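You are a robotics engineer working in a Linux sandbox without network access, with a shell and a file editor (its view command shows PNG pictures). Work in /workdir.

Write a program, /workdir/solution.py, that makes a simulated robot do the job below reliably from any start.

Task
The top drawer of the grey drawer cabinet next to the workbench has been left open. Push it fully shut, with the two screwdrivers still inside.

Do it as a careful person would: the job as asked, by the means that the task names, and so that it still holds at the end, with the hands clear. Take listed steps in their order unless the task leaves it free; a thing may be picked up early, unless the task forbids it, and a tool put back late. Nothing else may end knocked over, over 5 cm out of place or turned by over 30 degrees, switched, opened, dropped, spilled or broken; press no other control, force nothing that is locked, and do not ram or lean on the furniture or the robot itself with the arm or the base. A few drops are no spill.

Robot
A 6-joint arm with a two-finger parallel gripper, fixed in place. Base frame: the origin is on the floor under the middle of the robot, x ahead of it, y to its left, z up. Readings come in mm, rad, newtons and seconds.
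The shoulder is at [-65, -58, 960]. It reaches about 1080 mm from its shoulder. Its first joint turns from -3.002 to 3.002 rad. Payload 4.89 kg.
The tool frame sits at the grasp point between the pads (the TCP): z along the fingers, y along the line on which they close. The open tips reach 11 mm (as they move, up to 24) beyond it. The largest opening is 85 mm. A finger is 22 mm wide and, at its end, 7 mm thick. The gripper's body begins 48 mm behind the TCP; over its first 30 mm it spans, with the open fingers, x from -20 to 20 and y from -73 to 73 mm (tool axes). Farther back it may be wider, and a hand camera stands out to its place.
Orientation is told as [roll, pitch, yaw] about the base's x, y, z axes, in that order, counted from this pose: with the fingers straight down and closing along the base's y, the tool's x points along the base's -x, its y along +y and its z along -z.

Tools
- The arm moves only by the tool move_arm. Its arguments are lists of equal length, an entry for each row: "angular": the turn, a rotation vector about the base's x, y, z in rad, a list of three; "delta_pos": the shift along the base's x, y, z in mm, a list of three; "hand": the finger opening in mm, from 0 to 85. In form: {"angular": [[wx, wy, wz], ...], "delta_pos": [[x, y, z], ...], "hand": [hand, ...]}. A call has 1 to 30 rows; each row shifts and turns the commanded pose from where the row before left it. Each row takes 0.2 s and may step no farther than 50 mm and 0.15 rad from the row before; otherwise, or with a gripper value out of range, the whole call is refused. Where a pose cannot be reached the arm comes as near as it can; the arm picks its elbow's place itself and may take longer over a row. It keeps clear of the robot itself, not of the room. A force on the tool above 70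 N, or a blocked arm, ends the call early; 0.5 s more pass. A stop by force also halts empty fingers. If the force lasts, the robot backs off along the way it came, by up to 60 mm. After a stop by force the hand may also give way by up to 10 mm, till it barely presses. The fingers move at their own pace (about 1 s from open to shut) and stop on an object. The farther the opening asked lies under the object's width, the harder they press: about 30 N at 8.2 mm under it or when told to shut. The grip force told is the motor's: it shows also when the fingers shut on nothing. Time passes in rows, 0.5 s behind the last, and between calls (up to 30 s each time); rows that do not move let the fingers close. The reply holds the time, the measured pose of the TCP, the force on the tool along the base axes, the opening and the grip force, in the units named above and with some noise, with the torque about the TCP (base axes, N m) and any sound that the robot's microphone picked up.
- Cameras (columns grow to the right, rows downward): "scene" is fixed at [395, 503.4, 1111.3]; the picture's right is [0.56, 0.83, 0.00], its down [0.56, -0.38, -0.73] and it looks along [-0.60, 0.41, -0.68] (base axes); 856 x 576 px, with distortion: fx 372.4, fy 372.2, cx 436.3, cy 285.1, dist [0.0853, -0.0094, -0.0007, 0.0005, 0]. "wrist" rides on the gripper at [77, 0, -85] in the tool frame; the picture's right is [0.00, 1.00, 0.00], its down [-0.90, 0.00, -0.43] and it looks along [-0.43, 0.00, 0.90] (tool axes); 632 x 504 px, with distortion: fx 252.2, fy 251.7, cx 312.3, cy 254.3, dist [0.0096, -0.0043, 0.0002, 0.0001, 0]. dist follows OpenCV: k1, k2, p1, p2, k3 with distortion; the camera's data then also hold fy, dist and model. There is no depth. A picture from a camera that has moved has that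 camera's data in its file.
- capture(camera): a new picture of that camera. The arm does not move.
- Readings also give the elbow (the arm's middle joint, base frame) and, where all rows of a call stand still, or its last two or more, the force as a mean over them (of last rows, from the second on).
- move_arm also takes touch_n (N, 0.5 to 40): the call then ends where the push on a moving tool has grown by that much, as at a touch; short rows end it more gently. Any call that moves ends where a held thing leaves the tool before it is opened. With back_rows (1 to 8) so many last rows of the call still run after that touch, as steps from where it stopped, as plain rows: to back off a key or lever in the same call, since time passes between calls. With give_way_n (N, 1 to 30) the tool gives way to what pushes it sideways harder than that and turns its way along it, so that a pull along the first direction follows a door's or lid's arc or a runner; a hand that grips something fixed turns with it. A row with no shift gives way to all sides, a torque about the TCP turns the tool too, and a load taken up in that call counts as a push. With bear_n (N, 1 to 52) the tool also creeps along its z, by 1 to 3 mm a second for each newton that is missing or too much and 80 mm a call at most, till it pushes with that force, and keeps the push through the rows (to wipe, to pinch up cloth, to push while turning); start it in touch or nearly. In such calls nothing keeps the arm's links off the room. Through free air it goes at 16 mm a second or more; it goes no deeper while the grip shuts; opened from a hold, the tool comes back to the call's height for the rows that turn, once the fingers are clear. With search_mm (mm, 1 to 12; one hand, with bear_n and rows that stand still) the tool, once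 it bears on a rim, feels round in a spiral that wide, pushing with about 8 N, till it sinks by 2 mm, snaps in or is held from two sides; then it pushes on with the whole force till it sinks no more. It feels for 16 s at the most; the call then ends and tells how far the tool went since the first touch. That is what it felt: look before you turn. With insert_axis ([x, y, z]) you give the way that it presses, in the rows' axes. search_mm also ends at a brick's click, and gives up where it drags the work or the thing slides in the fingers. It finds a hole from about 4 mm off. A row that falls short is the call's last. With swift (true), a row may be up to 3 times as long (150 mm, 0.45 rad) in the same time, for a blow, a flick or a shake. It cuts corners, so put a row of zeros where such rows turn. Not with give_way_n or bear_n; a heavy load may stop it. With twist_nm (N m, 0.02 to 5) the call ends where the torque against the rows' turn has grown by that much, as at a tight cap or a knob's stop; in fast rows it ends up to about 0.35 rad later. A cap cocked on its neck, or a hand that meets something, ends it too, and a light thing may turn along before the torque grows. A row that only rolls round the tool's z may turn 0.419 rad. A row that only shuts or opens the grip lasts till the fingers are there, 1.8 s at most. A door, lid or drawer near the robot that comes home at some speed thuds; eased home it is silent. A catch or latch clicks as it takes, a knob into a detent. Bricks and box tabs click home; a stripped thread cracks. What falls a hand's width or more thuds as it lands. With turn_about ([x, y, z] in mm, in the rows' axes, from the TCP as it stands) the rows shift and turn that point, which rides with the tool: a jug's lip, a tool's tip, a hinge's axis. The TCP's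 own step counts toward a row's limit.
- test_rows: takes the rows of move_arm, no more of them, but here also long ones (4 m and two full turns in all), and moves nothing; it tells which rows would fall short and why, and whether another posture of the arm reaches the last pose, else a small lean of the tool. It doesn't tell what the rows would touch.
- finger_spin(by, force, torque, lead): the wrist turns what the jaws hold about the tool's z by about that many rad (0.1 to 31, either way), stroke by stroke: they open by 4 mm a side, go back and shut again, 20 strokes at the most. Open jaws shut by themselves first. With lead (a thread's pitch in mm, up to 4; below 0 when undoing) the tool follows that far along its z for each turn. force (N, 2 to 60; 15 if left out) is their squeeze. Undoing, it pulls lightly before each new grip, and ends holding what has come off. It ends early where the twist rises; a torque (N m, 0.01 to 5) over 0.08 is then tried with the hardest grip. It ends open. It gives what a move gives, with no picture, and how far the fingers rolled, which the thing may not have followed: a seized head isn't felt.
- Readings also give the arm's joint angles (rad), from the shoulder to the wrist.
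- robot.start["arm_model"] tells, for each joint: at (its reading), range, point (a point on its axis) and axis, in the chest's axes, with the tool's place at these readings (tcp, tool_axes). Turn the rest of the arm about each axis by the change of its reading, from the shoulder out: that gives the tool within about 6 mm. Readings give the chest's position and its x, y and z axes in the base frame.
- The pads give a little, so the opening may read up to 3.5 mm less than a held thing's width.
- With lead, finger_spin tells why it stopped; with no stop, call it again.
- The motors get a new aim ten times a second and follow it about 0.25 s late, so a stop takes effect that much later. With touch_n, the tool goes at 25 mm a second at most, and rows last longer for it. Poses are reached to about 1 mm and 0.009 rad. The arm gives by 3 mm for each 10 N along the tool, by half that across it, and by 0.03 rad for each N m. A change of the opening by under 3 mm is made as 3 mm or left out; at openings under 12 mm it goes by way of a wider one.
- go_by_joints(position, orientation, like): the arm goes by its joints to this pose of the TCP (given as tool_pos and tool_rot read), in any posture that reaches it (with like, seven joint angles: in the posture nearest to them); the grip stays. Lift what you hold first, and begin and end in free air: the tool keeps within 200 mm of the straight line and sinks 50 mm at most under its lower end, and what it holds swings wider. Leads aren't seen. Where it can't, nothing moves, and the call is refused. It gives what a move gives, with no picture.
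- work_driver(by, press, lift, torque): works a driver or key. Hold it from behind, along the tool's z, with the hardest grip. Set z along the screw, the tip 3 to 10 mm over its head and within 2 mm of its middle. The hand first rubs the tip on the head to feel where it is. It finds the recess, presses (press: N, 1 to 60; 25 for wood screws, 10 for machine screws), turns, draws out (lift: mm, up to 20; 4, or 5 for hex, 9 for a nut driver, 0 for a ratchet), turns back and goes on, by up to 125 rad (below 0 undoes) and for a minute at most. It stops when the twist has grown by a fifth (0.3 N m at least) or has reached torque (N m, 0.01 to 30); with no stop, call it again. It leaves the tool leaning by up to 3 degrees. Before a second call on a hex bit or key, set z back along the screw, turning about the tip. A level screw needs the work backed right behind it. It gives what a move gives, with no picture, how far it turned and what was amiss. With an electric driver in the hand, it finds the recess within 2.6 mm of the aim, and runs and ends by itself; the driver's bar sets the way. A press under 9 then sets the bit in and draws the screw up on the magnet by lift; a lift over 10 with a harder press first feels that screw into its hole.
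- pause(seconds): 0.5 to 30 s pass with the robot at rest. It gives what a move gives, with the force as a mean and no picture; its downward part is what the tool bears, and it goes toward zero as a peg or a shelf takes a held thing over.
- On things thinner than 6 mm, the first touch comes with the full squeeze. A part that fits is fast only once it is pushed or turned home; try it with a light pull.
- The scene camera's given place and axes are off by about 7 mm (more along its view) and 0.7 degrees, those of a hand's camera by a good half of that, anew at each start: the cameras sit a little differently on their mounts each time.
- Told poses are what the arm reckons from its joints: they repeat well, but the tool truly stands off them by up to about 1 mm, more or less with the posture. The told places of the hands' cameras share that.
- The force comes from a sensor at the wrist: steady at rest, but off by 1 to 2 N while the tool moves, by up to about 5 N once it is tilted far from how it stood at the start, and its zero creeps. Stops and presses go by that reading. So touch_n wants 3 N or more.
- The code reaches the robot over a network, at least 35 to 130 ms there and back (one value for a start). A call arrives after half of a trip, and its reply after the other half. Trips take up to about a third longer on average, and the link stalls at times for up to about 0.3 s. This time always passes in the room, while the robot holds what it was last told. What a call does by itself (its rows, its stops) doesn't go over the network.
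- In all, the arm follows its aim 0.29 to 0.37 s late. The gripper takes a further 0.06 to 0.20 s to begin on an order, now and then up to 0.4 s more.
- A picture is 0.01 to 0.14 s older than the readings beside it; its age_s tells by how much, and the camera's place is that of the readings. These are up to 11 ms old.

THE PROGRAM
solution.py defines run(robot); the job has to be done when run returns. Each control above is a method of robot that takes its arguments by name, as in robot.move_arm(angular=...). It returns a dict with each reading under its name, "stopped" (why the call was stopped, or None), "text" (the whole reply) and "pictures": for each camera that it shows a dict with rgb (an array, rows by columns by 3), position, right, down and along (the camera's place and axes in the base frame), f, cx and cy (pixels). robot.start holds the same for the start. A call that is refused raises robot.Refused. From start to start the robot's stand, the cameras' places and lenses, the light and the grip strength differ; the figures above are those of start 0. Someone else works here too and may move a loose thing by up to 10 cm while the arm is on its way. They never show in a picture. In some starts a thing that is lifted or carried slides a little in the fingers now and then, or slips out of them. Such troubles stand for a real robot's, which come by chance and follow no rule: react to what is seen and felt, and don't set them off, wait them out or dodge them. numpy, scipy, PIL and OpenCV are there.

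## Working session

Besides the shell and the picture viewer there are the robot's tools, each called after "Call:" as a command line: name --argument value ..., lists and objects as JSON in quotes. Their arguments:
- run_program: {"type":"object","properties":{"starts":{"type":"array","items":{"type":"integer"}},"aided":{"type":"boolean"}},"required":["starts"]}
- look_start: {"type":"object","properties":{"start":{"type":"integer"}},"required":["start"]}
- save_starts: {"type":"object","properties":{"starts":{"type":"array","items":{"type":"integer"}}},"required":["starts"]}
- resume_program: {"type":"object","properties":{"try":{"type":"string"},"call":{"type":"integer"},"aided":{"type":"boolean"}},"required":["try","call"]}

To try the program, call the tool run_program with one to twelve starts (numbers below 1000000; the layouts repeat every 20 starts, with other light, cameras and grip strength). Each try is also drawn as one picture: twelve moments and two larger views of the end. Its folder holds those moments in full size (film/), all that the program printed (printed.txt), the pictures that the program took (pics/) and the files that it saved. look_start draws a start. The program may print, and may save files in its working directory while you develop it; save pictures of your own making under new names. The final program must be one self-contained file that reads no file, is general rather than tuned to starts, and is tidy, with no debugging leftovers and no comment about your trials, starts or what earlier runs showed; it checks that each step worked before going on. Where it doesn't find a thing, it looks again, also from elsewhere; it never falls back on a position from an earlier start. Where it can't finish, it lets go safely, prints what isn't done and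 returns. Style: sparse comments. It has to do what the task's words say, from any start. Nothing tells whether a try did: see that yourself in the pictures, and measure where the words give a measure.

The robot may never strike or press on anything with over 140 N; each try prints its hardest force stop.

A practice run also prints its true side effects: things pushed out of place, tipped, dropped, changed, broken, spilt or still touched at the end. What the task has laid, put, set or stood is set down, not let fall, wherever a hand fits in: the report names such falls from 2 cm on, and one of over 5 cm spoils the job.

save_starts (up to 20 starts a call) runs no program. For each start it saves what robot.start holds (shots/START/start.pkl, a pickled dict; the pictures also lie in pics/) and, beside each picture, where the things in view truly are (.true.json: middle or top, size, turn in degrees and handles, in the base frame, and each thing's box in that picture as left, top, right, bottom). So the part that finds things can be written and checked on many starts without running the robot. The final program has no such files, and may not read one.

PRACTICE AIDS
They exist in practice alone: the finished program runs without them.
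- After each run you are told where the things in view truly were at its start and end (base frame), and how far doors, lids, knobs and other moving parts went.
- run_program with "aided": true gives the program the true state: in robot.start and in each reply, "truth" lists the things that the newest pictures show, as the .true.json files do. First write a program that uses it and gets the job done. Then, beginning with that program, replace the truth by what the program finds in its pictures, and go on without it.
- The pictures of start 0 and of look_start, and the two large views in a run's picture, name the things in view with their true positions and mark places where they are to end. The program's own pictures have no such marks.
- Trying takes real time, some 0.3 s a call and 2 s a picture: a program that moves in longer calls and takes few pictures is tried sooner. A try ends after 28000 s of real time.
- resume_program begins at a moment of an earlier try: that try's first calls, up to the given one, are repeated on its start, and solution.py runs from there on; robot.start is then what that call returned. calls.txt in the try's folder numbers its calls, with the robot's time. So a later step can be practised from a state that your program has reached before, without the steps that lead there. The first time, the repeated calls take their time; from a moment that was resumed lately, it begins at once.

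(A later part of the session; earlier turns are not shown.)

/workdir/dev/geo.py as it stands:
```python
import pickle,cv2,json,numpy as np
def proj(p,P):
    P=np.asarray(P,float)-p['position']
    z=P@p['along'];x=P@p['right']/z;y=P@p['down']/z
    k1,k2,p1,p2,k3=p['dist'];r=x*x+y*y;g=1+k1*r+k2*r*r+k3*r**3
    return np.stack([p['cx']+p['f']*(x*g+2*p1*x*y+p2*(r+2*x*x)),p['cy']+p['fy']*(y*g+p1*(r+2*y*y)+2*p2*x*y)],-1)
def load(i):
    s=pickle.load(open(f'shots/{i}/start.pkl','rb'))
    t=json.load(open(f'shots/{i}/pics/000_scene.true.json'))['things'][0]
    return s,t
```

View /workdir/dev/r.png

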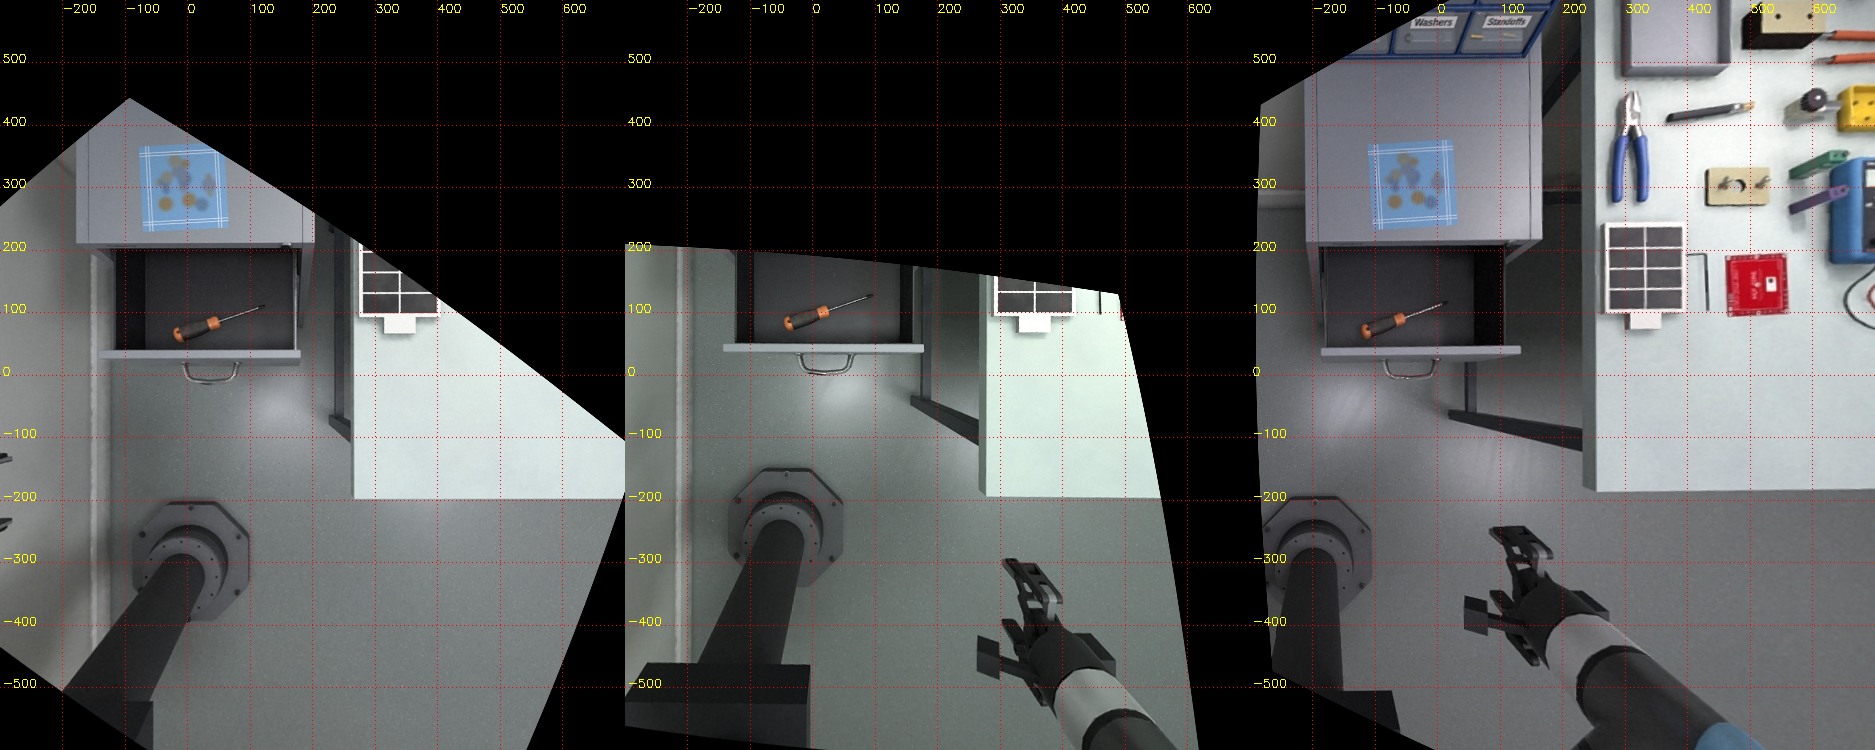

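```bash
cd /workdir; cat > dev/vision.py <<'E'
from collections import namedtuple

import cv2
import numpy as np
from scipy.ndimage import gaussian_filter1d, uniform_filter1d
from scipy.spatial.transform import Rotation

UP = np.array([0.0, 0.0, 1.0])
SEARCH_LEVEL = 690.0  # plane on which pictures are searched; the real height is triangulated

# A level edge: its middle, the level direction into the cabinet, and its length.
Edge = namedtuple("Edge", "middle inward width")


def heading(angle):
    return np.array([np.cos(angle), np.sin(angle), 0.0])


def level_view(pic, origin, inward, across, deep):
    """Brightness on a level grid (rows: deep, columns: across); NaN where unseen."""
    grid = (origin + deep[:, None, None] * inward
            + across[None, :, None] * np.cross(inward, UP) - pic["position"])
    depth = np.maximum(grid @ pic["along"], 1e-3)
    x, y = grid @ pic["right"] / depth, grid @ pic["down"] / depth
    k1, k2, p1, p2, k3 = pic.get("dist", np.zeros(5))
    r2 = np.minimum(x * x + y * y, 4.0)
    gain = 1 + r2 * (k1 + r2 * (k2 + r2 * k3))
    col = pic["cx"] + pic["f"] * (x * gain + 2 * p1 * x * y + p2 * (r2 + 2 * x * x))
    row = pic["cy"] + pic.get("fy", pic["f"]) * (y * gain + p1 * (r2 + 2 * y * y) + 2 * p2 * x * y)
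    grey = np.asarray(pic["rgb"], np.float32).mean(axis=2)
    view = cv2.remap(grey, col.astype(np.float32), row.astype(np.float32), cv2.INTER_LINEAR)
    last_row = pic.get("last_row", len(grey) - 1)
    view[(r2 >= 4) | (col < 0) | (col > grey.shape[1] - 1) | (row < 0) | (row > last_row)] = np.nan
    return view


def band(view, cell, start, end):
    """For each row, the mean of the rows that lie start..end mm deeper."""
    shifts = range(round(start / cell), round(end / cell) + 1)
    pad = max(abs(s) for s in shifts)
    padded = np.pad(view, ((pad, pad), (0, 0)), constant_values=np.nan)
    return sum(padded[pad + s:pad + s + len(view)] for s in shifts) / len(shifts)


def rim_contrast(view, cell):
    """High where a narrow light rim has a deep dark space behind it."""
    level = np.log(view + 8)
    rim = band(level, cell, -12, -4)
    behind = np.maximum(band(level, cell, 4, 16), band(level, cell, 20, 44))
    return np.clip(np.nan_to_num(rim - behind), -0.5, 1.0)


def rough_fronts(pic, count=4):
    """Likely rims of open drawers that face the robot within its reach, best first."""
    cell = 4.0
    span = np.arange(-1300, 1301, cell)
    plan = level_view(pic, SEARCH_LEVEL * UP, heading(np.pi / 2), span, span)
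    across, deep = np.meshgrid(np.arange(-700, 701, cell), np.arange(360, 1100, cell))
    allowed = (np.abs(across) < 0.8 * deep) & (np.hypot(across, deep) < 1050) & (deep > 400)
    found = []
    for angle in np.radians(np.arange(0, 360, 2)):
        inward = heading(angle)
        side = np.cross(inward, UP)
        cols, rows = (((across * side[k] + deep * inward[k] - span[0]) / cell).astype(np.float32)
                      for k in (0, 1))
        view = cv2.remap(plan, cols, rows, cv2.INTER_LINEAR, borderValue=np.nan)
        score = uniform_filter1d(rim_contrast(view, cell), int(320 / cell), axis=1, mode="constant")
        at = np.unravel_index(np.argmax(score * allowed), score.shape)
        middle = across[at] * side + deep[at] * inward + SEARCH_LEVEL * UP
        found.append((score[at] * allowed[at], Edge(middle, inward, 320.0)))
    kept = []
    for score, edge in sorted(found, key=lambda f: -f[0]):
        if score > 0.35 and all(np.linalg.norm(edge.middle - k[1].middle) > 120 for k in kept):
            kept.append((score,edge))
    return kept[:count]
E
cat > dev/t1.py <<'E'
import sys,time;sys.path.insert(0,'dev')
from geo import *
from vision import *
for i in range(100):
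    s,t=load(i);h=np.array(t['handles'][0]);t0=time.time()
    f=rough_fronts(s['pictures']['scene'])
    print(i,'%.1fs'%(time.time()-t0),[('%.2f'%sc,(e.middle-h-[0,54,0])[:2].round().tolist(),round(np.degrees(np.arctan2(e.inward[1],e.inward[0])))) for sc,e in f])
E
python3 dev/t1.py
```

```text
0 0.4s [('0.96', [14.0, 5.0], 90), ('0.52', [-108.0, 11.0], 84)]
1 0.4s [('0.97', [20.0, -5.0], 90), ('0.42', [-116.0, 5.0], 82)]
2 0.4s [('0.93', [6.0, -3.0], 90), ('0.47', [-125.0, 2.0], 84), ('0.38', [-476.0, -321.0], 140)]
3 0.4s [('0.90', [20.0, -11.0], 90), ('0.72', [148.0, -168.0], 74), ('0.42', [145.0, 1.0], 98), ('0.37', [95.0, -282.0], 20)]
4 0.4s [('0.95', [-2.0, -7.0], 90), ('0.42', [-156.0, 4.0], 82)]
5 0.4s [('0.95', [12.0, 11.0], 90), ('0.51', [-112.0, 10.0], 96), ('0.38', [-350.0, -275.0], 128), ('0.36', [-674.0, -378.0], 160)]
6 0.4s [('0.96', [2.0, -3.0], 90), ('0.41', [-146.0, 9.0], 82)]
7 0.3s [('0.90', [12.0, -15.0], 90), ('0.43', [150.0, -9.0], 96), ('0.39', [159.0, -144.0], 64), ('0.36', [256.0, -488.0], 2)]
8 0.4s [('0.97', [14.0, 1.0], 90), ('0.93', [-503.0, -375.0], 98), ('0.51', [-1116.0, -370.0], 166), ('0.50', [-633.0, -398.0], 108)]
9 0.4s [('0.95', [8.0, -1.0], 90), ('0.49', [-130.0, -8.0], 96), ('0.45', [-953.0, -404.0], 134)]
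10 0.3s [('0.94', [-10.0, 9.0], 90), ('0.41', [-567.0, -435.0], 150), ('0.39', [-147.0, -0.0], 98)]
11 0.4s [('0.95', [16.0, -11.0], 90), ('0.71', [-697.0, -363.0], 106), ('0.42', [-660.0, -177.0], 152), ('0.41', [-142.0, -1.0], 82)]
12 0.4s [('0.90', [16.0, -1.0], 90), ('0.46', [154.0, 6.0], 96), ('0.40', [400.0, -646.0], 24), ('0.36', [-144.0, 9.0], 82)]
13 0.3s [('0.95', [-6.0, 13.0], 90), ('0.45', [-163.0, 8.0], 96), ('0.35', [-563.0, -220.0], 128)]
14 0.3s [('0.88', [12.0, -3.0], 90), ('0.66', [-462.0, -190.0], 96), ('0.42', [-129.0, 9.0], 82)]
15 0.3s [('0.99', [10.0, 5.0], 90)]
16 0.4s [('0.95', [0.0, 9.0], 90), ('0.48', [-132.0, 2.0], 96), ('0.46', [-670.0, -448.0], 118)]
17 0.4s [('0.89', [18.0, 1.0], 90), ('0.68', [137.0, -159.0], 78), ('0.48', [232.0, -610.0], 46), ('0.41', [173.0, 22.0], 100)]
18 0.5s [('0.96', [8.0, 1.0], 90), ('0.86', [-707.0, -431.0], 112), ('0.55', [-530.0, -414.0], 118), ('0.42', [-136.0, 10.0], 82)]
19 0.4s [('0.89', [32.0, 1.0], 90), ('0.59', [151.0, -162.0], 76), ('0.41', [180.0, 14.0], 98)]
20 0.3s [('0.94', [6.0, 5.0], 90), ('0.59', [-684.0, -336.0], 106), ('0.47', [-124.0, 12.0], 84), ('0.35', [-646.0, -155.0], 154)]
21 0.4s [('0.96', [8.0, -1.0], 90), ('0.40', [-140.0, 8.0], 82)]
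22 0.3s [('0.88', [22.0, -7.0], 90), ('0.74', [150.0, -174.0], 78), ('0.41', [168.0, 3.0], 98)]
23 0.3s [('0.97', [-4.0, 1.0], 90), ('0.54', [136.0, 10.0], 96), ('0.45', [396.0, -608.0], 44), ('0.40', [294.0, -440.0], 22)]
24 0.4s [('0.96', [14.0, 1.0], 90), ('0.42', [-127.0, 12.0], 82), ('0.37', [-269.0, -261.0], 128)]
25 0.4s [('0.95', [-4.0, -1.0], 90), ('0.49', [249.0, -358.0], 2), ('0.49', [134.0, 8.0], 96), ('0.41', [237.0, -237.0], 12)]
26 0.4s [('0.95', [18.0, 5.0], 90), ('0.41', [-129.0, 14.0], 82)]
27 0.4s [('0.94', [4.0, -3.0], 90), ('0.48', [-119.0, 3.0], 84), ('0.46', [-822.0, -452.0], 118)]
28 0.4s [('0.92', [-18.0, 5.0], 90), ('0.38', [181.0, 16.0], 98), ('0.37', [314.0, -345.0], 26)]
29 0.3s [('0.88', [36.0, -1.0], 90), ('0.44', [173.0, 15.0], 100), ('0.44', [173.0, -152.0], 72), ('0.36', [135.0, -273.0], 14)]
30 0.3s [('0.97', [10.0, 13.0], 90), ('0.43', [-136.0, 23.0], 82)]
31 0.4s [('0.96', [0.0, 1.0], 90), ('0.44', [-148.0, 12.0], 82)]
32 0.3s [('0.92', [4.0, -1.0], 90), ('0.64', [410.0, -696.0], 30), ('0.49', [130.0, 7.0], 96), ('0.49', [167.0, -119.0], 60)]
33 0.3s [('0.89', [-2.0, 1.0], 90), ('0.47', [159.0, 10.0], 96), ('0.45', [153.0, -147.0], 70), ('0.43', [356.0, -482.0], 10)]
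34 0.4s [('0.94', [4.0, -3.0], 90), ('0.47', [354.0, -952.0], 16), ('0.46', [125.0, 5.0], 96), ('0.39', [426.0, -776.0], -42)]
35 0.4s [('0.96', [18.0, -3.0], 90), ('0.42', [-130.0, 10.0], 82)]
36 0.4s [('0.90', [-20.0, -3.0], 90)]
37 0.4s [('0.97', [2.0, 5.0], 90), ('0.54', [-640.0, -316.0], 96)]
38 0.3s [('0.94', [0.0, -3.0], 90), ('0.47', [154.0, -137.0], 64), ('0.46', [-127.0, 3.0], 84), ('0.37', [168.0, 9.0], 98)]
39 0.3s [('0.97', [32.0, 1.0], 90), ('0.48', [345.0, -540.0], 56), ('0.46', [340.0, -763.0], -42), ('0.41', [194.0, -379.0], 32)]
40 0.3s [('0.96', [-2.0, 5.0], 90), ('0.58', [-722.0, -206.0], 100), ('0.42', [-138.0, 13.0], 82), ('0.37', [-841.0, -223.0], 106)]
41 0.4s [('0.88', [32.0, 11.0], 90), ('0.67', [163.0, -137.0], 70), ('0.49', [153.0, 24.0], 98), ('0.45', [312.0, -294.0], 26)]
42 0.3s [('0.90', [26.0, -3.0], 90), ('0.70', [149.0, -170.0], 76), ('0.45', [151.0, 9.0], 98), ('0.42', [257.0, -553.0], 56)]
43 0.4s [('0.91', [-7.0, 52.0], 92), ('0.53', [113.0, 57.0], 98), ('0.41', [-173.0, 75.0], 76)]
44 0.3s [('0.88', [46.0, 5.0], 90), ('0.67', [180.0, -165.0], 76), ('0.60', [725.0, -521.0], 52), ('0.49', [636.0, -412.0], 38)]
45 0.3s [('0.93', [-12.0, 7.0], 90), ('0.44', [138.0, 18.0], 98), ('0.42', [601.0, -337.0], 52), ('0.36', [-134.0, 8.0], 102)]
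46 0.4s [('0.97', [2.0, 13.0], 90), ('0.84', [-610.0, -136.0], 84), ('0.49', [-491.0, -159.0], 76), ('0.40', [-1005.0, -35.0], 146)]
47 0.4s [('0.90', [0.0, 9.0], 90), ('0.43', [409.0, -576.0], 46), ('0.43', [-138.0, 17.0], 84), ('0.42', [160.0, 17.0], 96)]
48 0.4s [('0.99', [2.0, 21.0], 90), ('0.53', [-119.0, 28.0], 84), ('0.41', [-584.0, -454.0], 110)]
49 0.4s [('0.88', [24.0, -5.0], 90), ('0.72', [158.0, -153.0], 68), ('0.55', [269.0, -418.0], 18), ('0.52', [341.0, -520.0], 36)]
50 0.4s [('0.95', [2.0, 5.0], 90), ('0.58', [-461.0, -252.0], 84), ('0.41', [-855.0, -198.0], 164)]
51 0.3s [('0.94', [16.0, -7.0], 90), ('0.41', [-123.0, -16.0], 98)]
52 0.4s [('0.91', [12.0, 7.0], 90), ('0.41', [-139.0, 16.0], 82), ('0.40', [-959.0, -466.0], 126)]
53 0.4s [('0.96', [-2.0, 1.0], 90), ('0.46', [-137.0, -5.0], 96)]
54 0.4s [('0.97', [16.0, 9.0], 90), ('0.73', [-523.0, -98.0], 80), ('0.40', [-402.0, -133.0], 72), ('0.35', [-829.0, 34.0], 116)]
55 0.3s [('0.95', [14.0, 5.0], 90), ('0.41', [-125.0, 18.0], 82)]
56 0.3s [('0.95', [16.0, 5.0], 90), ('0.72', [-695.0, -277.0], 100), ('0.42', [-136.0, 14.0], 82), ('0.38', [-641.0, -88.0], 154)]
57 0.4s [('0.89', [30.0, -3.0], 90), ('0.39', [-180.0, -147.0], 68), ('0.39', [-314.0, -98.0], 72)]
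58 0.3s [('0.91', [-16.0, 9.0], 90), ('0.40', [-162.0, 15.0], 84)]
59 0.3s [('0.90', [28.0, 1.0], 90), ('0.67', [155.0, -163.0], 76), ('0.55', [567.0, -628.0], 28), ('0.50', [534.0, -779.0], 22)]
60 0.3s [('0.87', [38.0, 5.0], 90), ('0.56', [158.0, -160.0], 74), ('0.40', [185.0, 16.0], 98)]
61 0.4s [('0.93', [0.0, 11.0], 90), ('0.42', [306.0, -290.0], 48), ('0.40', [198.0, 22.0], 98), ('0.36', [580.0, -453.0], 0)]
62 0.4s [('0.91', [-6.0, 5.0], 90), ('0.37', [157.0, 18.0], 98)]
63 0.4s [('0.93', [-16.0, 1.0], 90), ('0.45', [374.0, -640.0], 28), ('0.42', [324.0, -528.0], 16), ('0.39', [164.0, 12.0], 98)]
64 0.4s [('0.92', [2.0, 1.0], 90), ('0.45', [170.0, 8.0], 96), ('0.36', [201.0, -372.0], 14)]
65 0.4s [('0.95', [12.0, -5.0], 90), ('0.67', [-549.0, -120.0], 96), ('0.44', [-128.0, 6.0], 82)]
66 0.4s [('0.88', [14.0, 1.0], 90), ('0.73', [145.0, -160.0], 78), ('0.45', [136.0, -1.0], 84), ('0.43', [270.0, -679.0], -22)]
67 0.3s [('0.92', [0.0, 9.0], 90), ('0.44', [-411.0, -273.0], 106), ('0.40', [-618.0, -370.0], 166), ('0.39', [-135.0, 18.0], 82)]
68 0.3s [('0.93', [14.0, 13.0], 90), ('0.47', [-346.0, -267.0], 142), ('0.40', [-145.0, 26.0], 82), ('0.39', [164.0, -118.0], 64)]
69 0.3s [('0.96', [24.0, -5.0], 90), ('0.70', [-864.0, -100.0], 110), ('0.59', [-506.0, -98.0], 82), ('0.46', [-136.0, -16.0], 98)]
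70 0.4s [('0.88', [30.0, 1.0], 90), ('0.67', [151.0, -170.0], 78), ('0.42', [182.0, 14.0], 98)]
71 0.4s [('0.85', [-20.0, 5.0], 90)]
72 0.4s [('0.94', [-24.0, -5.0], 90), ('0.48', [593.0, -570.0], 40), ('0.46', [504.0, -472.0], -4), ('0.42', [349.0, -427.0], 64)]
73 0.4s [('0.98', [-6.0, 5.0], 90), ('0.59', [250.0, -636.0], -2), ('0.54', [130.0, 11.0], 96)]
74 0.4s [('0.88', [32.0, 1.0], 90), ('0.63', [152.0, -158.0], 76), ('0.45', [338.0, -316.0], 30), ('0.45', [151.0, 14.0], 98)]
75 0.4s [('0.93', [6.0, 9.0], 90), ('0.43', [-133.0, 19.0], 82)]
76 0.4s [('0.91', [-12.0, 1.0], 90), ('0.41', [243.0, -580.0], 2), ('0.40', [133.0, 6.0], 96), ('0.35', [-173.0, 11.0], 82)]
77 0.4s [('0.90', [30.0, 9.0], 90), ('0.46', [149.0, -145.0], 70), ('0.41', [162.0, 18.0], 96)]
78 0.3s [('0.88', [36.0, -3.0], 90), ('0.62', [159.0, -164.0], 76), ('0.46', [161.0, 8.0], 98), ('0.44', [356.0, -627.0], 16)]
79 0.4s [('1.00', [-0.0, 67.0], 88), ('0.48', [144.0, 82.0], 100), ('0.38', [-140.0, 92.0], 76)]
80 0.4s [('0.95', [2.0, 9.0], 90), ('0.52', [-120.0, 16.0], 84), ('0.39', [127.0, 42.0], 106)]
81 0.4s [('0.96', [8.0, -1.0], 90), ('0.43', [-127.0, 10.0], 82)]
82 0.3s [('0.96', [18.0, 9.0], 90), ('0.73', [-766.0, -375.0], 108), ('0.54', [-936.0, -548.0], 162), ('0.42', [-120.0, 21.0], 82)]
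83 0.4s [('0.90', [28.0, 1.0], 90), ('0.48', [173.0, -285.0], 24), ('0.47', [150.0, -2.0], 84)]
84 0.3s [('0.97', [22.0, -3.0], 90), ('0.50', [-109.0, 3.0], 84), ('0.40', [-611.0, -451.0], 174)]
85 0.3s [('0.93', [-4.0, 7.0], 90), ('0.43', [299.0, -302.0], 44), ('0.39', [170.0, 19.0], 98)]
86 0.3s [('0.92', [-18.0, 9.0], 90), ('0.46', [126.0, 14.0], 96)]
87 0.3s [('0.95', [4.0, -7.0], 90), ('0.59', [-536.0, -175.0], 84)]
88 0.3s [('0.97', [26.0, 1.0], 90), ('0.88', [-581.0, -332.0], 106), ('0.56', [-706.0, -373.0], 112), ('0.42', [-102.0, -8.0], 98)]
89 0.4s [('0.92', [8.0, -1.0], 90), ('0.48', [-547.0, -139.0], 98), ('0.46', [-112.0, 4.0], 84)]
90 0.5s [('0.89', [-2.0, 9.0], 90), ('0.39', [-726.0, -244.0], 102), ('0.36', [189.0, 23.0], 98)]
91 0.4s [('0.90', [28.0, 1.0], 90), ('0.69', [155.0, -163.0], 76), ('0.56', [236.0, -662.0], 26), ('0.46', [332.0, -777.0], 30)]
92 0.3s [('1.00', [0.0, 47.0], 90), ('0.45', [-128.0, 64.0], 78), ('0.40', [252.0, -337.0], 0)]
93 0.3s [('0.97', [-2.0, 13.0], 90), ('0.36', [-940.0, -73.0], 160)]
94 0.3s [('0.95', [16.0, 17.0], 90), ('0.46', [-137.0, 10.0], 96), ('0.44', [-976.0, -276.0], 112)]
95 0.3s [('0.90', [-18.0, 5.0], 90), ('0.56', [-697.0, -355.0], 112), ('0.42', [115.0, 9.0], 96), ('0.37', [-492.0, -305.0], 122)]
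96 0.4s [('0.98', [-12.0, 17.0], 90), ('0.61', [498.0, -887.0], -12), ('0.53', [148.0, -218.0], 96), ('0.39', [559.0, -740.0], -38)]
97 0.3s [('0.82', [-54.0, 9.0], 90), ('0.35', [-174.0, 23.0], 80)]
98 0.3s [('0.98', [0.0, 17.0], 90), ('0.51', [-133.0, 24.0], 84), ('0.46', [-927.0, -408.0], 118)]
99 0.3s [('0.99', [-12.0, 25.0], 90), ('0.53', [142.0, 31.0], 96), ('0.48', [450.0, -534.0], 56), ('0.45', [593.0, -508.0], 52)]
```

```bash
cd /workdir; cat > dev/t2.py <<'E'
import sys,time;sys.path.insert(0,'dev')
from geo import *
from vision import *
ims=[]
for i in (43,79,92,8,46,97,88,71,99):
    s,t=load(i);p=s['pictures']['scene'];im=p['rgb'][...,::-1].copy()
    for sc,e in rough_fronts(p)[:2]:
        sd=np.cross(e.inward,UP)
        pts=proj(p,e.middle+np.linspace(-160,160,20)[:,None]*sd)
        for q in pts: cv2.circle(im,tuple(int(v) for v in q),2,(0,0,255),-1)
        cv2.putText(im,'%.2f'%sc,tuple(int(v) for v in pts[10]),0,.7,(0,255,255),2)
    cv2.putText(im,str(i),(5,25),0,0.9,(0,0,255),2)
    print(i,p['position'],p['f'])
    ims.append(cv2.resize(im,(640,430),interpolation=cv2.INTER_AREA))
cv2.imwrite('dev/r.png',np.vstack([np.hstack(ims[k:k+3]) for k in (0,3,6)]))
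E
python3 dev/t2.py
```

```text
43 [ 397.  -642.4 1276.4] 430.2
79 [ 401.3 -641.9 1276.2] 433.7
92 [ 398.3 -492.5 1114.3] 386.8
8 [ 395.1  500.7 1110.4] 369.7
46 [ 395.8  501.2 1110. ] 335.4
97 [ 396.9  647.4 1109.8] 382.3
88 [ 395.2  650.9 1110.3] 401.8
71 [ 218.   648.8 1109. ] 355.4
99 [  54.4  499.7 1110. ] 273.3
```

View /workdir/dev/r.png

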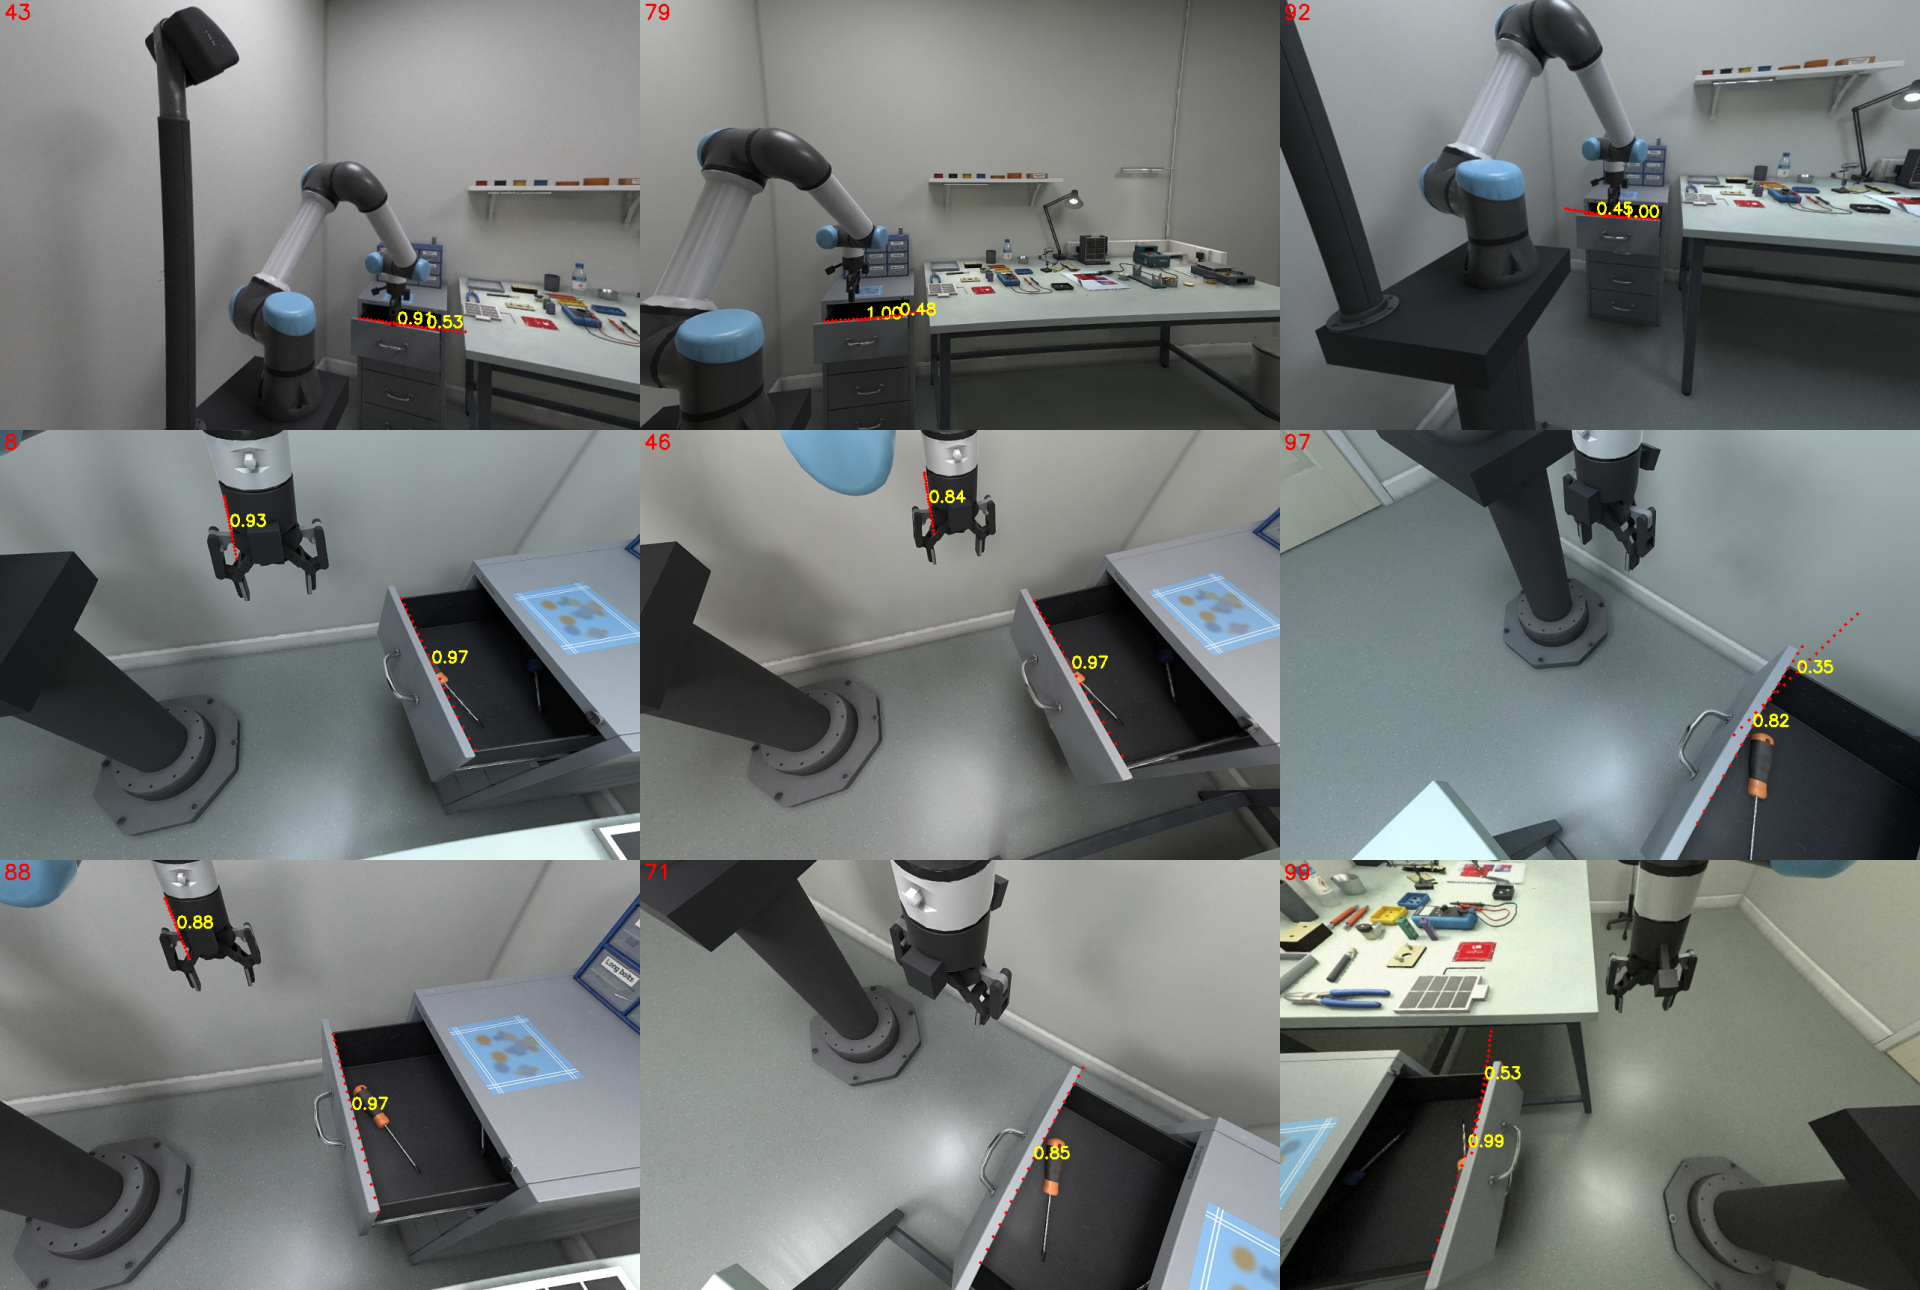

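```bash
cd /workdir; cat > solution.py <<'E'
"""Push the open top drawer of the cabinet shut with the closed fingertips."""
from collections import namedtuple

import cv2
import numpy as np
from scipy.ndimage import binary_closing, gaussian_filter1d, label, uniform_filter1d
from scipy.spatial.transform import Rotation

UP = np.array([0.0, 0.0, 1.0])
SEARCH_LEVEL = 690.0  # pictures are searched on this plane; real heights are triangulated
TRAVEL_HEIGHT = 950.0

PUSH_TILT = np.radians(55)
# Leading edge of the shut fingertips from the TCP, with the tool at PUSH_TILT.
TIP_AHEAD = 24 * np.sin(PUSH_TILT) + 11 * np.cos(PUSH_TILT)
TIP_ABOVE = 11 * np.sin(PUSH_TILT) - 24 * np.cos(PUSH_TILT)
BELOW_RIM = 30.0  # push between the front's top edge and its handle
STAND_OFF = 60.0
PUSH_FORCES = (12.0, 18.0, 25.0)
FLUSH_TOLERANCE = 10.0

# A level edge: its middle, the level direction into the cabinet, and its length.
Edge = namedtuple("Edge", "middle inward width")
# Inner top edge of the drawer's front, and how far behind it the cabinet's face lies.
Drawer = namedtuple("Drawer", "rim inward gap")


class Trouble(Exception):
    pass


def heading(angle):
    return np.array([np.cos(angle), np.sin(angle), 0.0])


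def unit(vector):
    return vector / np.linalg.norm(vector)


# ---------------------------------------------------------------- pictures

def project(pic, points):
    """Pixel columns and rows of base-frame points; -1 where far outside the view."""
    rays = points - pic["position"]
    depth = np.maximum(rays @ pic["along"], 1e-3)
    x, y = rays @ pic["right"] / depth, rays @ pic["down"] / depth
    k1, k2, p1, p2, k3 = pic.get("dist", np.zeros(5))
    r2 = np.minimum(x * x + y * y, 4.0)
    gain = 1 + r2 * (k1 + r2 * (k2 + r2 * k3))
    xd = x * gain + 2 * p1 * x * y + p2 * (r2 + 2 * x * x)
    yd = y * gain + p1 * (r2 + 2 * y * y) + 2 * p2 * x * y
    col, row = pic["cx"] + pic["f"] * xd, pic["cy"] + pic.get("fy", pic["f"]) * yd
    return [np.where(r2 < 4, c, -1).astype(np.float32) for c in (col, row)]


def grey_without(pic, hidden):
    grey = np.asarray(pic["rgb"], np.float32).mean(axis=2)
    grey[hidden] = np.nan
    return dict(pic, grey=grey)


def without_fingers(pic):
    """A wrist picture with the shut fingers blanked out."""
    rows, cols = np.indices(np.shape(pic["rgb"])[:2])
    x, y = (cols - pic["cx"]) / pic["f"], (rows - pic["cy"]) / pic["f"]
    return grey_without(pic, (y > 0.24) | ((y > 0.02) & (np.abs(x) < 0.18)))


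def without_hand(pic, position, rotation):
    """A scene picture with the hand blanked out."""
    hidden = np.zeros(np.shape(pic["rgb"])[:2], np.uint8)
    for behind in range(30, 260, 15):
        point = position + behind * rotation.apply(UP)
        depth = (point - pic["position"]) @ pic["along"]
        col, row = project(pic, point)
        if depth > 60 and (col, row) != (-1, -1):
            cv2.circle(hidden, (int(col), int(row)), int(65 * pic["f"] / depth), 1, -1)
    return grey_without(pic, hidden > 0)


def level_view(pic, origin, inward, across, deep):
    """Brightness on a level grid (rows: deep, columns: across); NaN where unseen."""
    grid = origin + deep[:, None, None] * inward + across[None, :, None] * np.cross(inward, UP)
    return cv2.remap(pic["grey"], *project(pic, grid), cv2.INTER_LINEAR, borderValue=np.nan)


def profile(pic, origin, inward, deep):
    """Typical brightness along the cabinet's axis; NaN where too little is seen."""
    view = level_view(pic, origin, inward, np.arange(-140, 141, 2.0), deep)
    seen = np.isfinite(view).mean(axis=1) > 0.2
    result = np.full(len(deep), np.nan)
    result[seen] = np.nanmedian(view[seen], axis=1)
    return result


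def band(view, cell, start, end):
    """For each row, the mean of the rows that lie start..end mm deeper."""
    shifts = range(round(start / cell), round(end / cell) + 1)
    pad = max(abs(s) for s in shifts)
    padded = np.pad(view, ((pad, pad), (0, 0)), constant_values=np.nan)
    return sum(padded[pad + s:pad + s + len(view)] for s in shifts) / len(shifts)


def rim_contrast(view, cell):
    """Near 1 where a light rim has a deep dark space behind it."""
    level = np.log(view + 8)
    rim = band(level, cell, -12, -4)
    behind = np.maximum(band(level, cell, 4, 16), band(level, cell, 20, 44))
    return np.clip(np.nan_to_num(rim - behind), -0.5, 1.0)


def rough_rims(pic):
    """Likely rims of open drawers that face the robot, ahead of it or beside it; best first."""
    cell = 4.0
    span = np.arange(-1300, 1301, cell)
    plan = level_view(pic, SEARCH_LEVEL * UP, heading(np.pi / 2), span, span)
    across, deep = np.meshgrid(np.arange(-700, 701, cell), np.arange(360, 1100, cell))
    in_reach = (deep > 400) & (np.abs(across) < 0.8 * deep) & (np.hypot(across, deep) < 1050)
    found = []
    for angle in np.radians(np.arange(-130, 131, 2)):
        inward = heading(angle)
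        side = np.cross(inward, UP)
        x, y = (across * side[k] + deep * inward[k] for k in (0, 1))
        cols, rows = (((c - span[0]) / cell).astype(np.float32) for c in (x, y))
        view = cv2.remap(plan, cols, rows, cv2.INTER_LINEAR, borderValue=np.nan)
        score = uniform_filter1d(rim_contrast(view, cell), int(320 / cell), axis=1, mode="constant")
        score *= in_reach & (x > -200)
        at = np.unravel_index(np.argmax(score), score.shape)
        found.append((score[at], Edge(np.array([x[at], y[at], SEARCH_LEVEL]), inward, 320.0)))
    kept = []
    for score, edge in sorted(found, key=lambda item: -item[0]):
        if score > 0.6 and all(np.linalg.norm(edge.middle - k.middle) > 120 for k in kept):
            kept.append(edge)
    return kept


def trace(pic, guess, sign):
    """The straight edge near guess where the picture gets lighter (+1) or darker (-1) inward."""
    across, deep = np.arange(-140, 141, 2.0), np.arange(-20, 20.1, 0.5)
    view = level_view(pic, guess.middle, guess.inward, across, deep)
    slope = sign * gaussian_filter1d(view, 2.0, axis=0, order=1)
    slope = np.nan_to_num(slope / (gaussian_filter1d(view, 8.0, axis=0, truncate=1.5) + 8))
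    slope[np.abs(deep) > 13] = 0
    good = slope.max(axis=0) > 0.02
    depth = deep[slope.argmax(axis=0)]
    for limit in (5.0, 3.0, 2.0):
        if good.sum() < 25:
            return None
        lean, offset = np.polyfit(across[good], depth[good], 1)
        good &= np.abs(depth - offset - lean * across) < limit
    inward = unit(guess.inward - lean * np.cross(guess.inward, UP))
    return Edge(guess.middle + offset * guess.inward, inward, guess.width)


def with_ends(pic, rim):
    """The rim, centred between its ends."""
    cell = 2.0
    across, deep = np.arange(-400, 401, cell), np.arange(-20, 51, cell)
    contrast = rim_contrast(level_view(pic, rim.middle, rim.inward, across, deep), cell)
    runs, _ = label(binary_closing(contrast[deep == 0][0] > 0.45, np.ones(25)))
    if not runs.any():
        return None
    run = across[runs == 1 + np.argmax(np.bincount(runs)[1:])]
    return Edge(rim.middle + run.mean() * np.cross(rim.inward, UP), rim.inward, np.ptp(run))


def cabinet_edge(pic, rim):
    """Where the dark inside of the drawer ends at the rail of the cabinet's top."""
    deep = np.arange(15, 450, 1.0)
    level = np.log(profile(pic, rim.middle, rim.inward, deep) + 8)
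    rise = np.nan_to_num(level[10:] - level[:-10])
    if rise.max() < 0.5:
        return None
    first = np.argmax(rise > 0.7 * rise.max())
    depth = deep[first + np.argmax(rise[first:first + 10]) + 5]
    return trace(pic, rim._replace(middle=rim.middle + depth * rim.inward), +1)


def drawer_edges(pic, guess):
    """Rim and cabinet edge of the open drawer near guess, as they fall on the search plane."""
    for rough in rough_rims(pic):
        if np.linalg.norm(rough.middle - guess.middle) > 220:
            continue
        rim = trace(pic, rough, -1)
        rim = rim and with_ends(pic, rim)
        rail = rim and cabinet_edge(pic, rim)
        if rail and rim.width > 220 and rail.inward @ rim.inward > np.cos(np.radians(5)):
            return rim, rail
    return None


def triangulate(pics, edges, inward):
    """Middle of a level edge seen from two places, and how far the two views disagree."""
    eyes = [np.asarray(pic["position"], float) for pic in pics]
    rays = [edge.middle - eye for edge, eye in zip(edges, eyes)]
    section = np.array([inward, UP])
    lengths = np.linalg.lstsq(section @ np.array([rays[0], -rays[1]]).T,
                              section @ (eyes[1] - eyes[0]), rcond=None)[0]
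    first, second = (eye + length * ray for eye, length, ray in zip(eyes, lengths, rays))
    return (first + second) / 2, np.linalg.norm(first - second)


def looks_shut(pic, drawer):
    """True if neither a dark opening nor the front's lit top edge shows before the cabinet."""
    deep = np.arange(-150, 46, 1.0)
    seen = profile(pic, drawer.rim + drawer.gap * drawer.inward, drawer.inward, deep)
    print("PROFILE", np.round(seen[90::2]).tolist())
    if np.isnan(seen).any():
        return False
    face = np.median(seen[deep < -20])
    odd = np.abs(np.log(seen / face)) > 0.25
    return odd[(deep > -45) & (deep < 0)].sum() <= 6


# ---------------------------------------------------------------- motion

class Arm:
    def __init__(self, robot):
        self.robot = robot
        self.reading = robot.start

    @property
    def position(self):
        return np.array(self.reading["tool_pos"], float)

    @property
    def rotation(self):
        return Rotation.from_euler("xyz", self.reading["tool_rot"])

    def move(self, position, rotation=None, step=35.0, **options):
        """Go straight to a pose with shut fingers; False if something stopped the arm."""
        shift = position - self.position
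        turn = np.zeros(3) if rotation is None else (rotation * self.rotation.inv()).as_rotvec()
        count = int(max(np.linalg.norm(shift) / step, np.linalg.norm(turn) / 0.11)) + 1
        for done in range(0, count, 30):
            rows = min(30, count - done)
            self.reading = self.robot.move_arm(angular=[(turn / count).tolist()] * rows,
                                               delta_pos=[(shift / count).tolist()] * rows,
                                               hand=[0] * rows, **options)
            print("  MOVE", self.reading["t"], self.reading["tool_pos"], self.reading["wrist_force"], self.reading["stopped"], [l for l in self.reading["text"].split("\n") if "sound" in l or "hear" in l or "reach" in l])
            if self.reading["stopped"]:
                return False
        return True

    def travel(self, position, rotation=None, **options):
        if not self.move(position, rotation, **options):
            raise Trouble(f"the arm was stopped on its way ({self.reading['stopped']})")

    def rise(self):
        self.travel(self.position + max(TRAVEL_HEIGHT - self.position[2], 0) * UP)

    def scene_picture(self):
        pic = self.robot.capture(camera="scene")["pictures"]["scene"]
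        return without_hand(pic, self.position, self.rotation)

    def look(self, point, inward, ahead, above, tilt_degrees):
        """A wrist picture, taken with the TCP so far ahead of and above point."""
        self.travel(point + ahead * inward + above * UP, facing(inward, np.radians(tilt_degrees)))
        self.reading = self.robot.pause(seconds=0.5)
        return without_fingers(self.robot.capture(camera="wrist")["pictures"]["wrist"])


def facing(inward, tilt):
    """Fingers tilted from straight down toward inward, the camera on the robot's side."""
    return Rotation.from_euler("xyz", [0, -tilt, np.arctan2(inward[1], inward[0])])


# ---------------------------------------------------------------- the job

def guesses(arm):
    """Places where the drawer may be: from the scene camera, then from a look round."""
    first = without_hand(arm.robot.start["pictures"]["scene"], arm.position, arm.rotation)
    arm.rise()
    yield from rough_rims(first)[:2]
    yield from rough_rims(arm.scene_picture())[:2]
    side = 1 if arm.position[1] > 0 else -1
    for angle in np.radians([80, 45, 10, -25, -60]):
        pic = arm.look(TRAVEL_HEIGHT * UP, heading(side * angle), 520, 30, 25)
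        yield from rough_rims(pic)[:2]
        yield from rough_rims(arm.scene_picture())[:1]


def survey(arm, guess):
    """Measure the drawer from two wrist views; None if they show no open drawer there."""
    pics, rims, rails = [], [], []
    for ahead, tilt in ((-110, 32), (60, 20)):
        pic = arm.look(guess.middle, guess.inward, ahead, 220, tilt)
        edges = drawer_edges(pic, guess)
        print("EDGES", edges)
        if edges is None:
            return None
        guess = edges[0]
        pics.append(pic)
        rims.append(edges[0])
        rails.append(edges[1])
    inward = unit(rims[0].inward + rims[1].inward)
    rim, mismatch = triangulate(pics, rims, inward)
    rail, _ = triangulate(pics, rails, inward)
    gap = (rail - rim) @ inward
    print("SURVEY", rim.round(1), rail.round(1), mismatch, gap, inward)
    if mismatch > 50 or abs(rim[2] - SEARCH_LEVEL) > 100 or abs(rail[2] - rim[2]) > 30 or gap < 20:
        return None
    return Drawer(rim, inward, gap)


def find_drawer(arm):
    for guess in guesses(arm):
        drawer = survey(arm, guess)
        if drawer:
            return drawer
    raise Trouble("no open drawer was found")


def push(arm, drawer, force):
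    """Push the front in until it stops; return how far before the cabinet's face it stopped."""
    inward, rotation = drawer.inward, facing(drawer.inward, PUSH_TILT)
    at_rim = drawer.rim - TIP_AHEAD * inward - (BELOW_RIM + TIP_ABOVE) * UP
    start, flush = at_rim - STAND_OFF * inward, at_rim + drawer.gap * inward

    arm.travel(start + 150 * UP, rotation)
    arm.travel(start + 60 * UP, rotation)
    if np.linalg.norm(arm.position - start - 60 * UP) > 10:
        raise Trouble("the drawer's front is out of reach")
    arm.travel(start, rotation, step=5.0, touch_n=8)

    free = arm.move(flush - 25 * inward, rotation, step=10.0, touch_n=force)
    free = free and arm.move(flush + 15 * inward, rotation, step=1.5, touch_n=force)
    short = np.inf if free else (flush - arm.position) @ inward
    arm.travel(arm.position - 80 * inward + 20 * UP, rotation, step=20.0)
    return short


def shut_drawer(arm):
    drawer = find_drawer(arm)
    face = drawer.rim + drawer.gap * drawer.inward
    for force in PUSH_FORCES:
        short = push(arm, drawer, force)
        print("SHORT", short)
        arm.travel(arm.position + 130 * UP)
        pic = arm.look(face, drawer.inward, -110, 220, 32)
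        if abs(short) < FLUSH_TOLERANCE and looks_shut(pic, drawer):
            return
    raise Trouble("the drawer did not come flush with the cabinet")


def run(robot):
    arm = Arm(robot)
    try:
        shut_drawer(arm)
        print("The top drawer is shut.")
    except (Trouble, robot.Refused) as trouble:
        print(f"Not done: the top drawer is not known to be shut; {trouble}.")
E
cat > dev/t1.py <<'E'
import sys,time;sys.path.insert(0,'dev');sys.path.insert(0,'.')
from geo import load,pickle,np
from solution import *
P=[without_fingers(p) for p in pickle.load(open('runs/002_start0/pics.pkl','rb'))]
g=Edge(np.array([130,731,690.]),heading(np.pi/2),320)
E=[drawer_edges(p,g) for p in P]
for e in E:print(e)
d=Drawer(np.array([130,733,688.]),heading(np.pi/2),183)
print([looks_shut(P[k],d) for k in (1,5)])
for i in range(100):
    s,t=load(i);h=np.array(t['handles'][0])
    f=rough_rims(without_hand(s['pictures']['scene'],np.array(s['tool_pos']),Rotation.from_euler('xyz',s['tool_rot'])))
    o=[((e.middle-h-[0,54,0])[:2].round().tolist(),round(np.degrees(np.arctan2(e.inward[1],e.inward[0])))) for e in f]
    if len(f)!=1 or np.hypot(*o[0][0])>40: print(i,o)
E
python3 dev/t1.py
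```

```text
None
(Edge(middle=array([144.9999919 , 731.70403626, 690.        ]), inward=array([-0.00180016,  0.99999838,  0.        ]), width=np.float64(342.0)), Edge(middle=array([144.66518912, 917.68877019, 690.        ]), inward=array([-0.00300045,  0.9999955 ,  0.        ]), width=np.float64(342.0)))
None
None
None
None
None
PROFILE [49.0, 49.0, 49.0, 50.0, 49.0, 48.0, 46.0, 45.0, 44.0, 43.0, 41.0, 41.0, 39.0, 38.0, 35.0, 33.0, 32.0, 30.0, 29.0, 28.0, 26.0, 25.0, 25.0, 24.0, 24.0, 24.0, 24.0, 24.0, 24.0, 24.0, 23.0, 37.0, 82.0, 114.0, 112.0, 113.0, 114.0, 116.0, 121.0, 151.0, 194.0, 196.0, 178.0, 177.0, 178.0, 194.0, 194.0, 194.0, 194.0, 194.0, nan, nan, nan]
PROFILE [122.0, 124.0, 128.0, 128.0, 127.0, 128.0, 128.0, 129.0, 130.0, 131.0, 131.0, 132.0, 133.0, 133.0, 133.0, 133.0, 134.0, 134.0, 134.0, 134.0, 134.0, 134.0, 135.0, 135.0, 135.0, 135.0, 135.0, 135.0, 135.0, 135.0, 137.0, 152.0, 160.0, 134.0, 119.0, 136.0, 140.0, 139.0, 140.0, 139.0, 140.0, 140.0, 140.0, 140.0, 141.0, 154.0, 195.0, 222.0, 226.0, 223.0, 222.0, 222.0, 222.0]
[False, np.True_]
3 [([20.0, -11.0], 90), ([148.0, -168.0], 74)]
17 [([18.0, 1.0], 90), ([137.0, -159.0], 78)]
22 [([22.0, -7.0], 90), ([150.0, -174.0], 78)]
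41 [([32.0, 11.0], 90), ([163.0, -137.0], 70)]
42 [([26.0, -3.0], 90), ([149.0, -170.0], 76)]
43 []
44 [([46.0, 5.0], 90), ([180.0, -165.0], 76)]
49 [([24.0, -5.0], 90), ([158.0, -153.0], 68)]
57 [([94.0, -3.0], 90)]
59 [([28.0, 1.0], 90), ([155.0, -163.0], 76)]
66 [([14.0, 1.0], 90), ([145.0, -160.0], 78)]
70 [([30.0, 1.0], 90), ([151.0, -170.0], 78)]
74 [([32.0, 1.0], 90), ([152.0, -158.0], 76)]
78 [([36.0, -3.0], 90), ([159.0, -164.0], 76)]
79 [([-0.0, 67.0], 88)]
91 [([28.0, 1.0], 90), ([155.0, -163.0], 76)]
92 [([-1.0, 50.0], 92)]
97 [([-54.0, 9.0], 90)]
```

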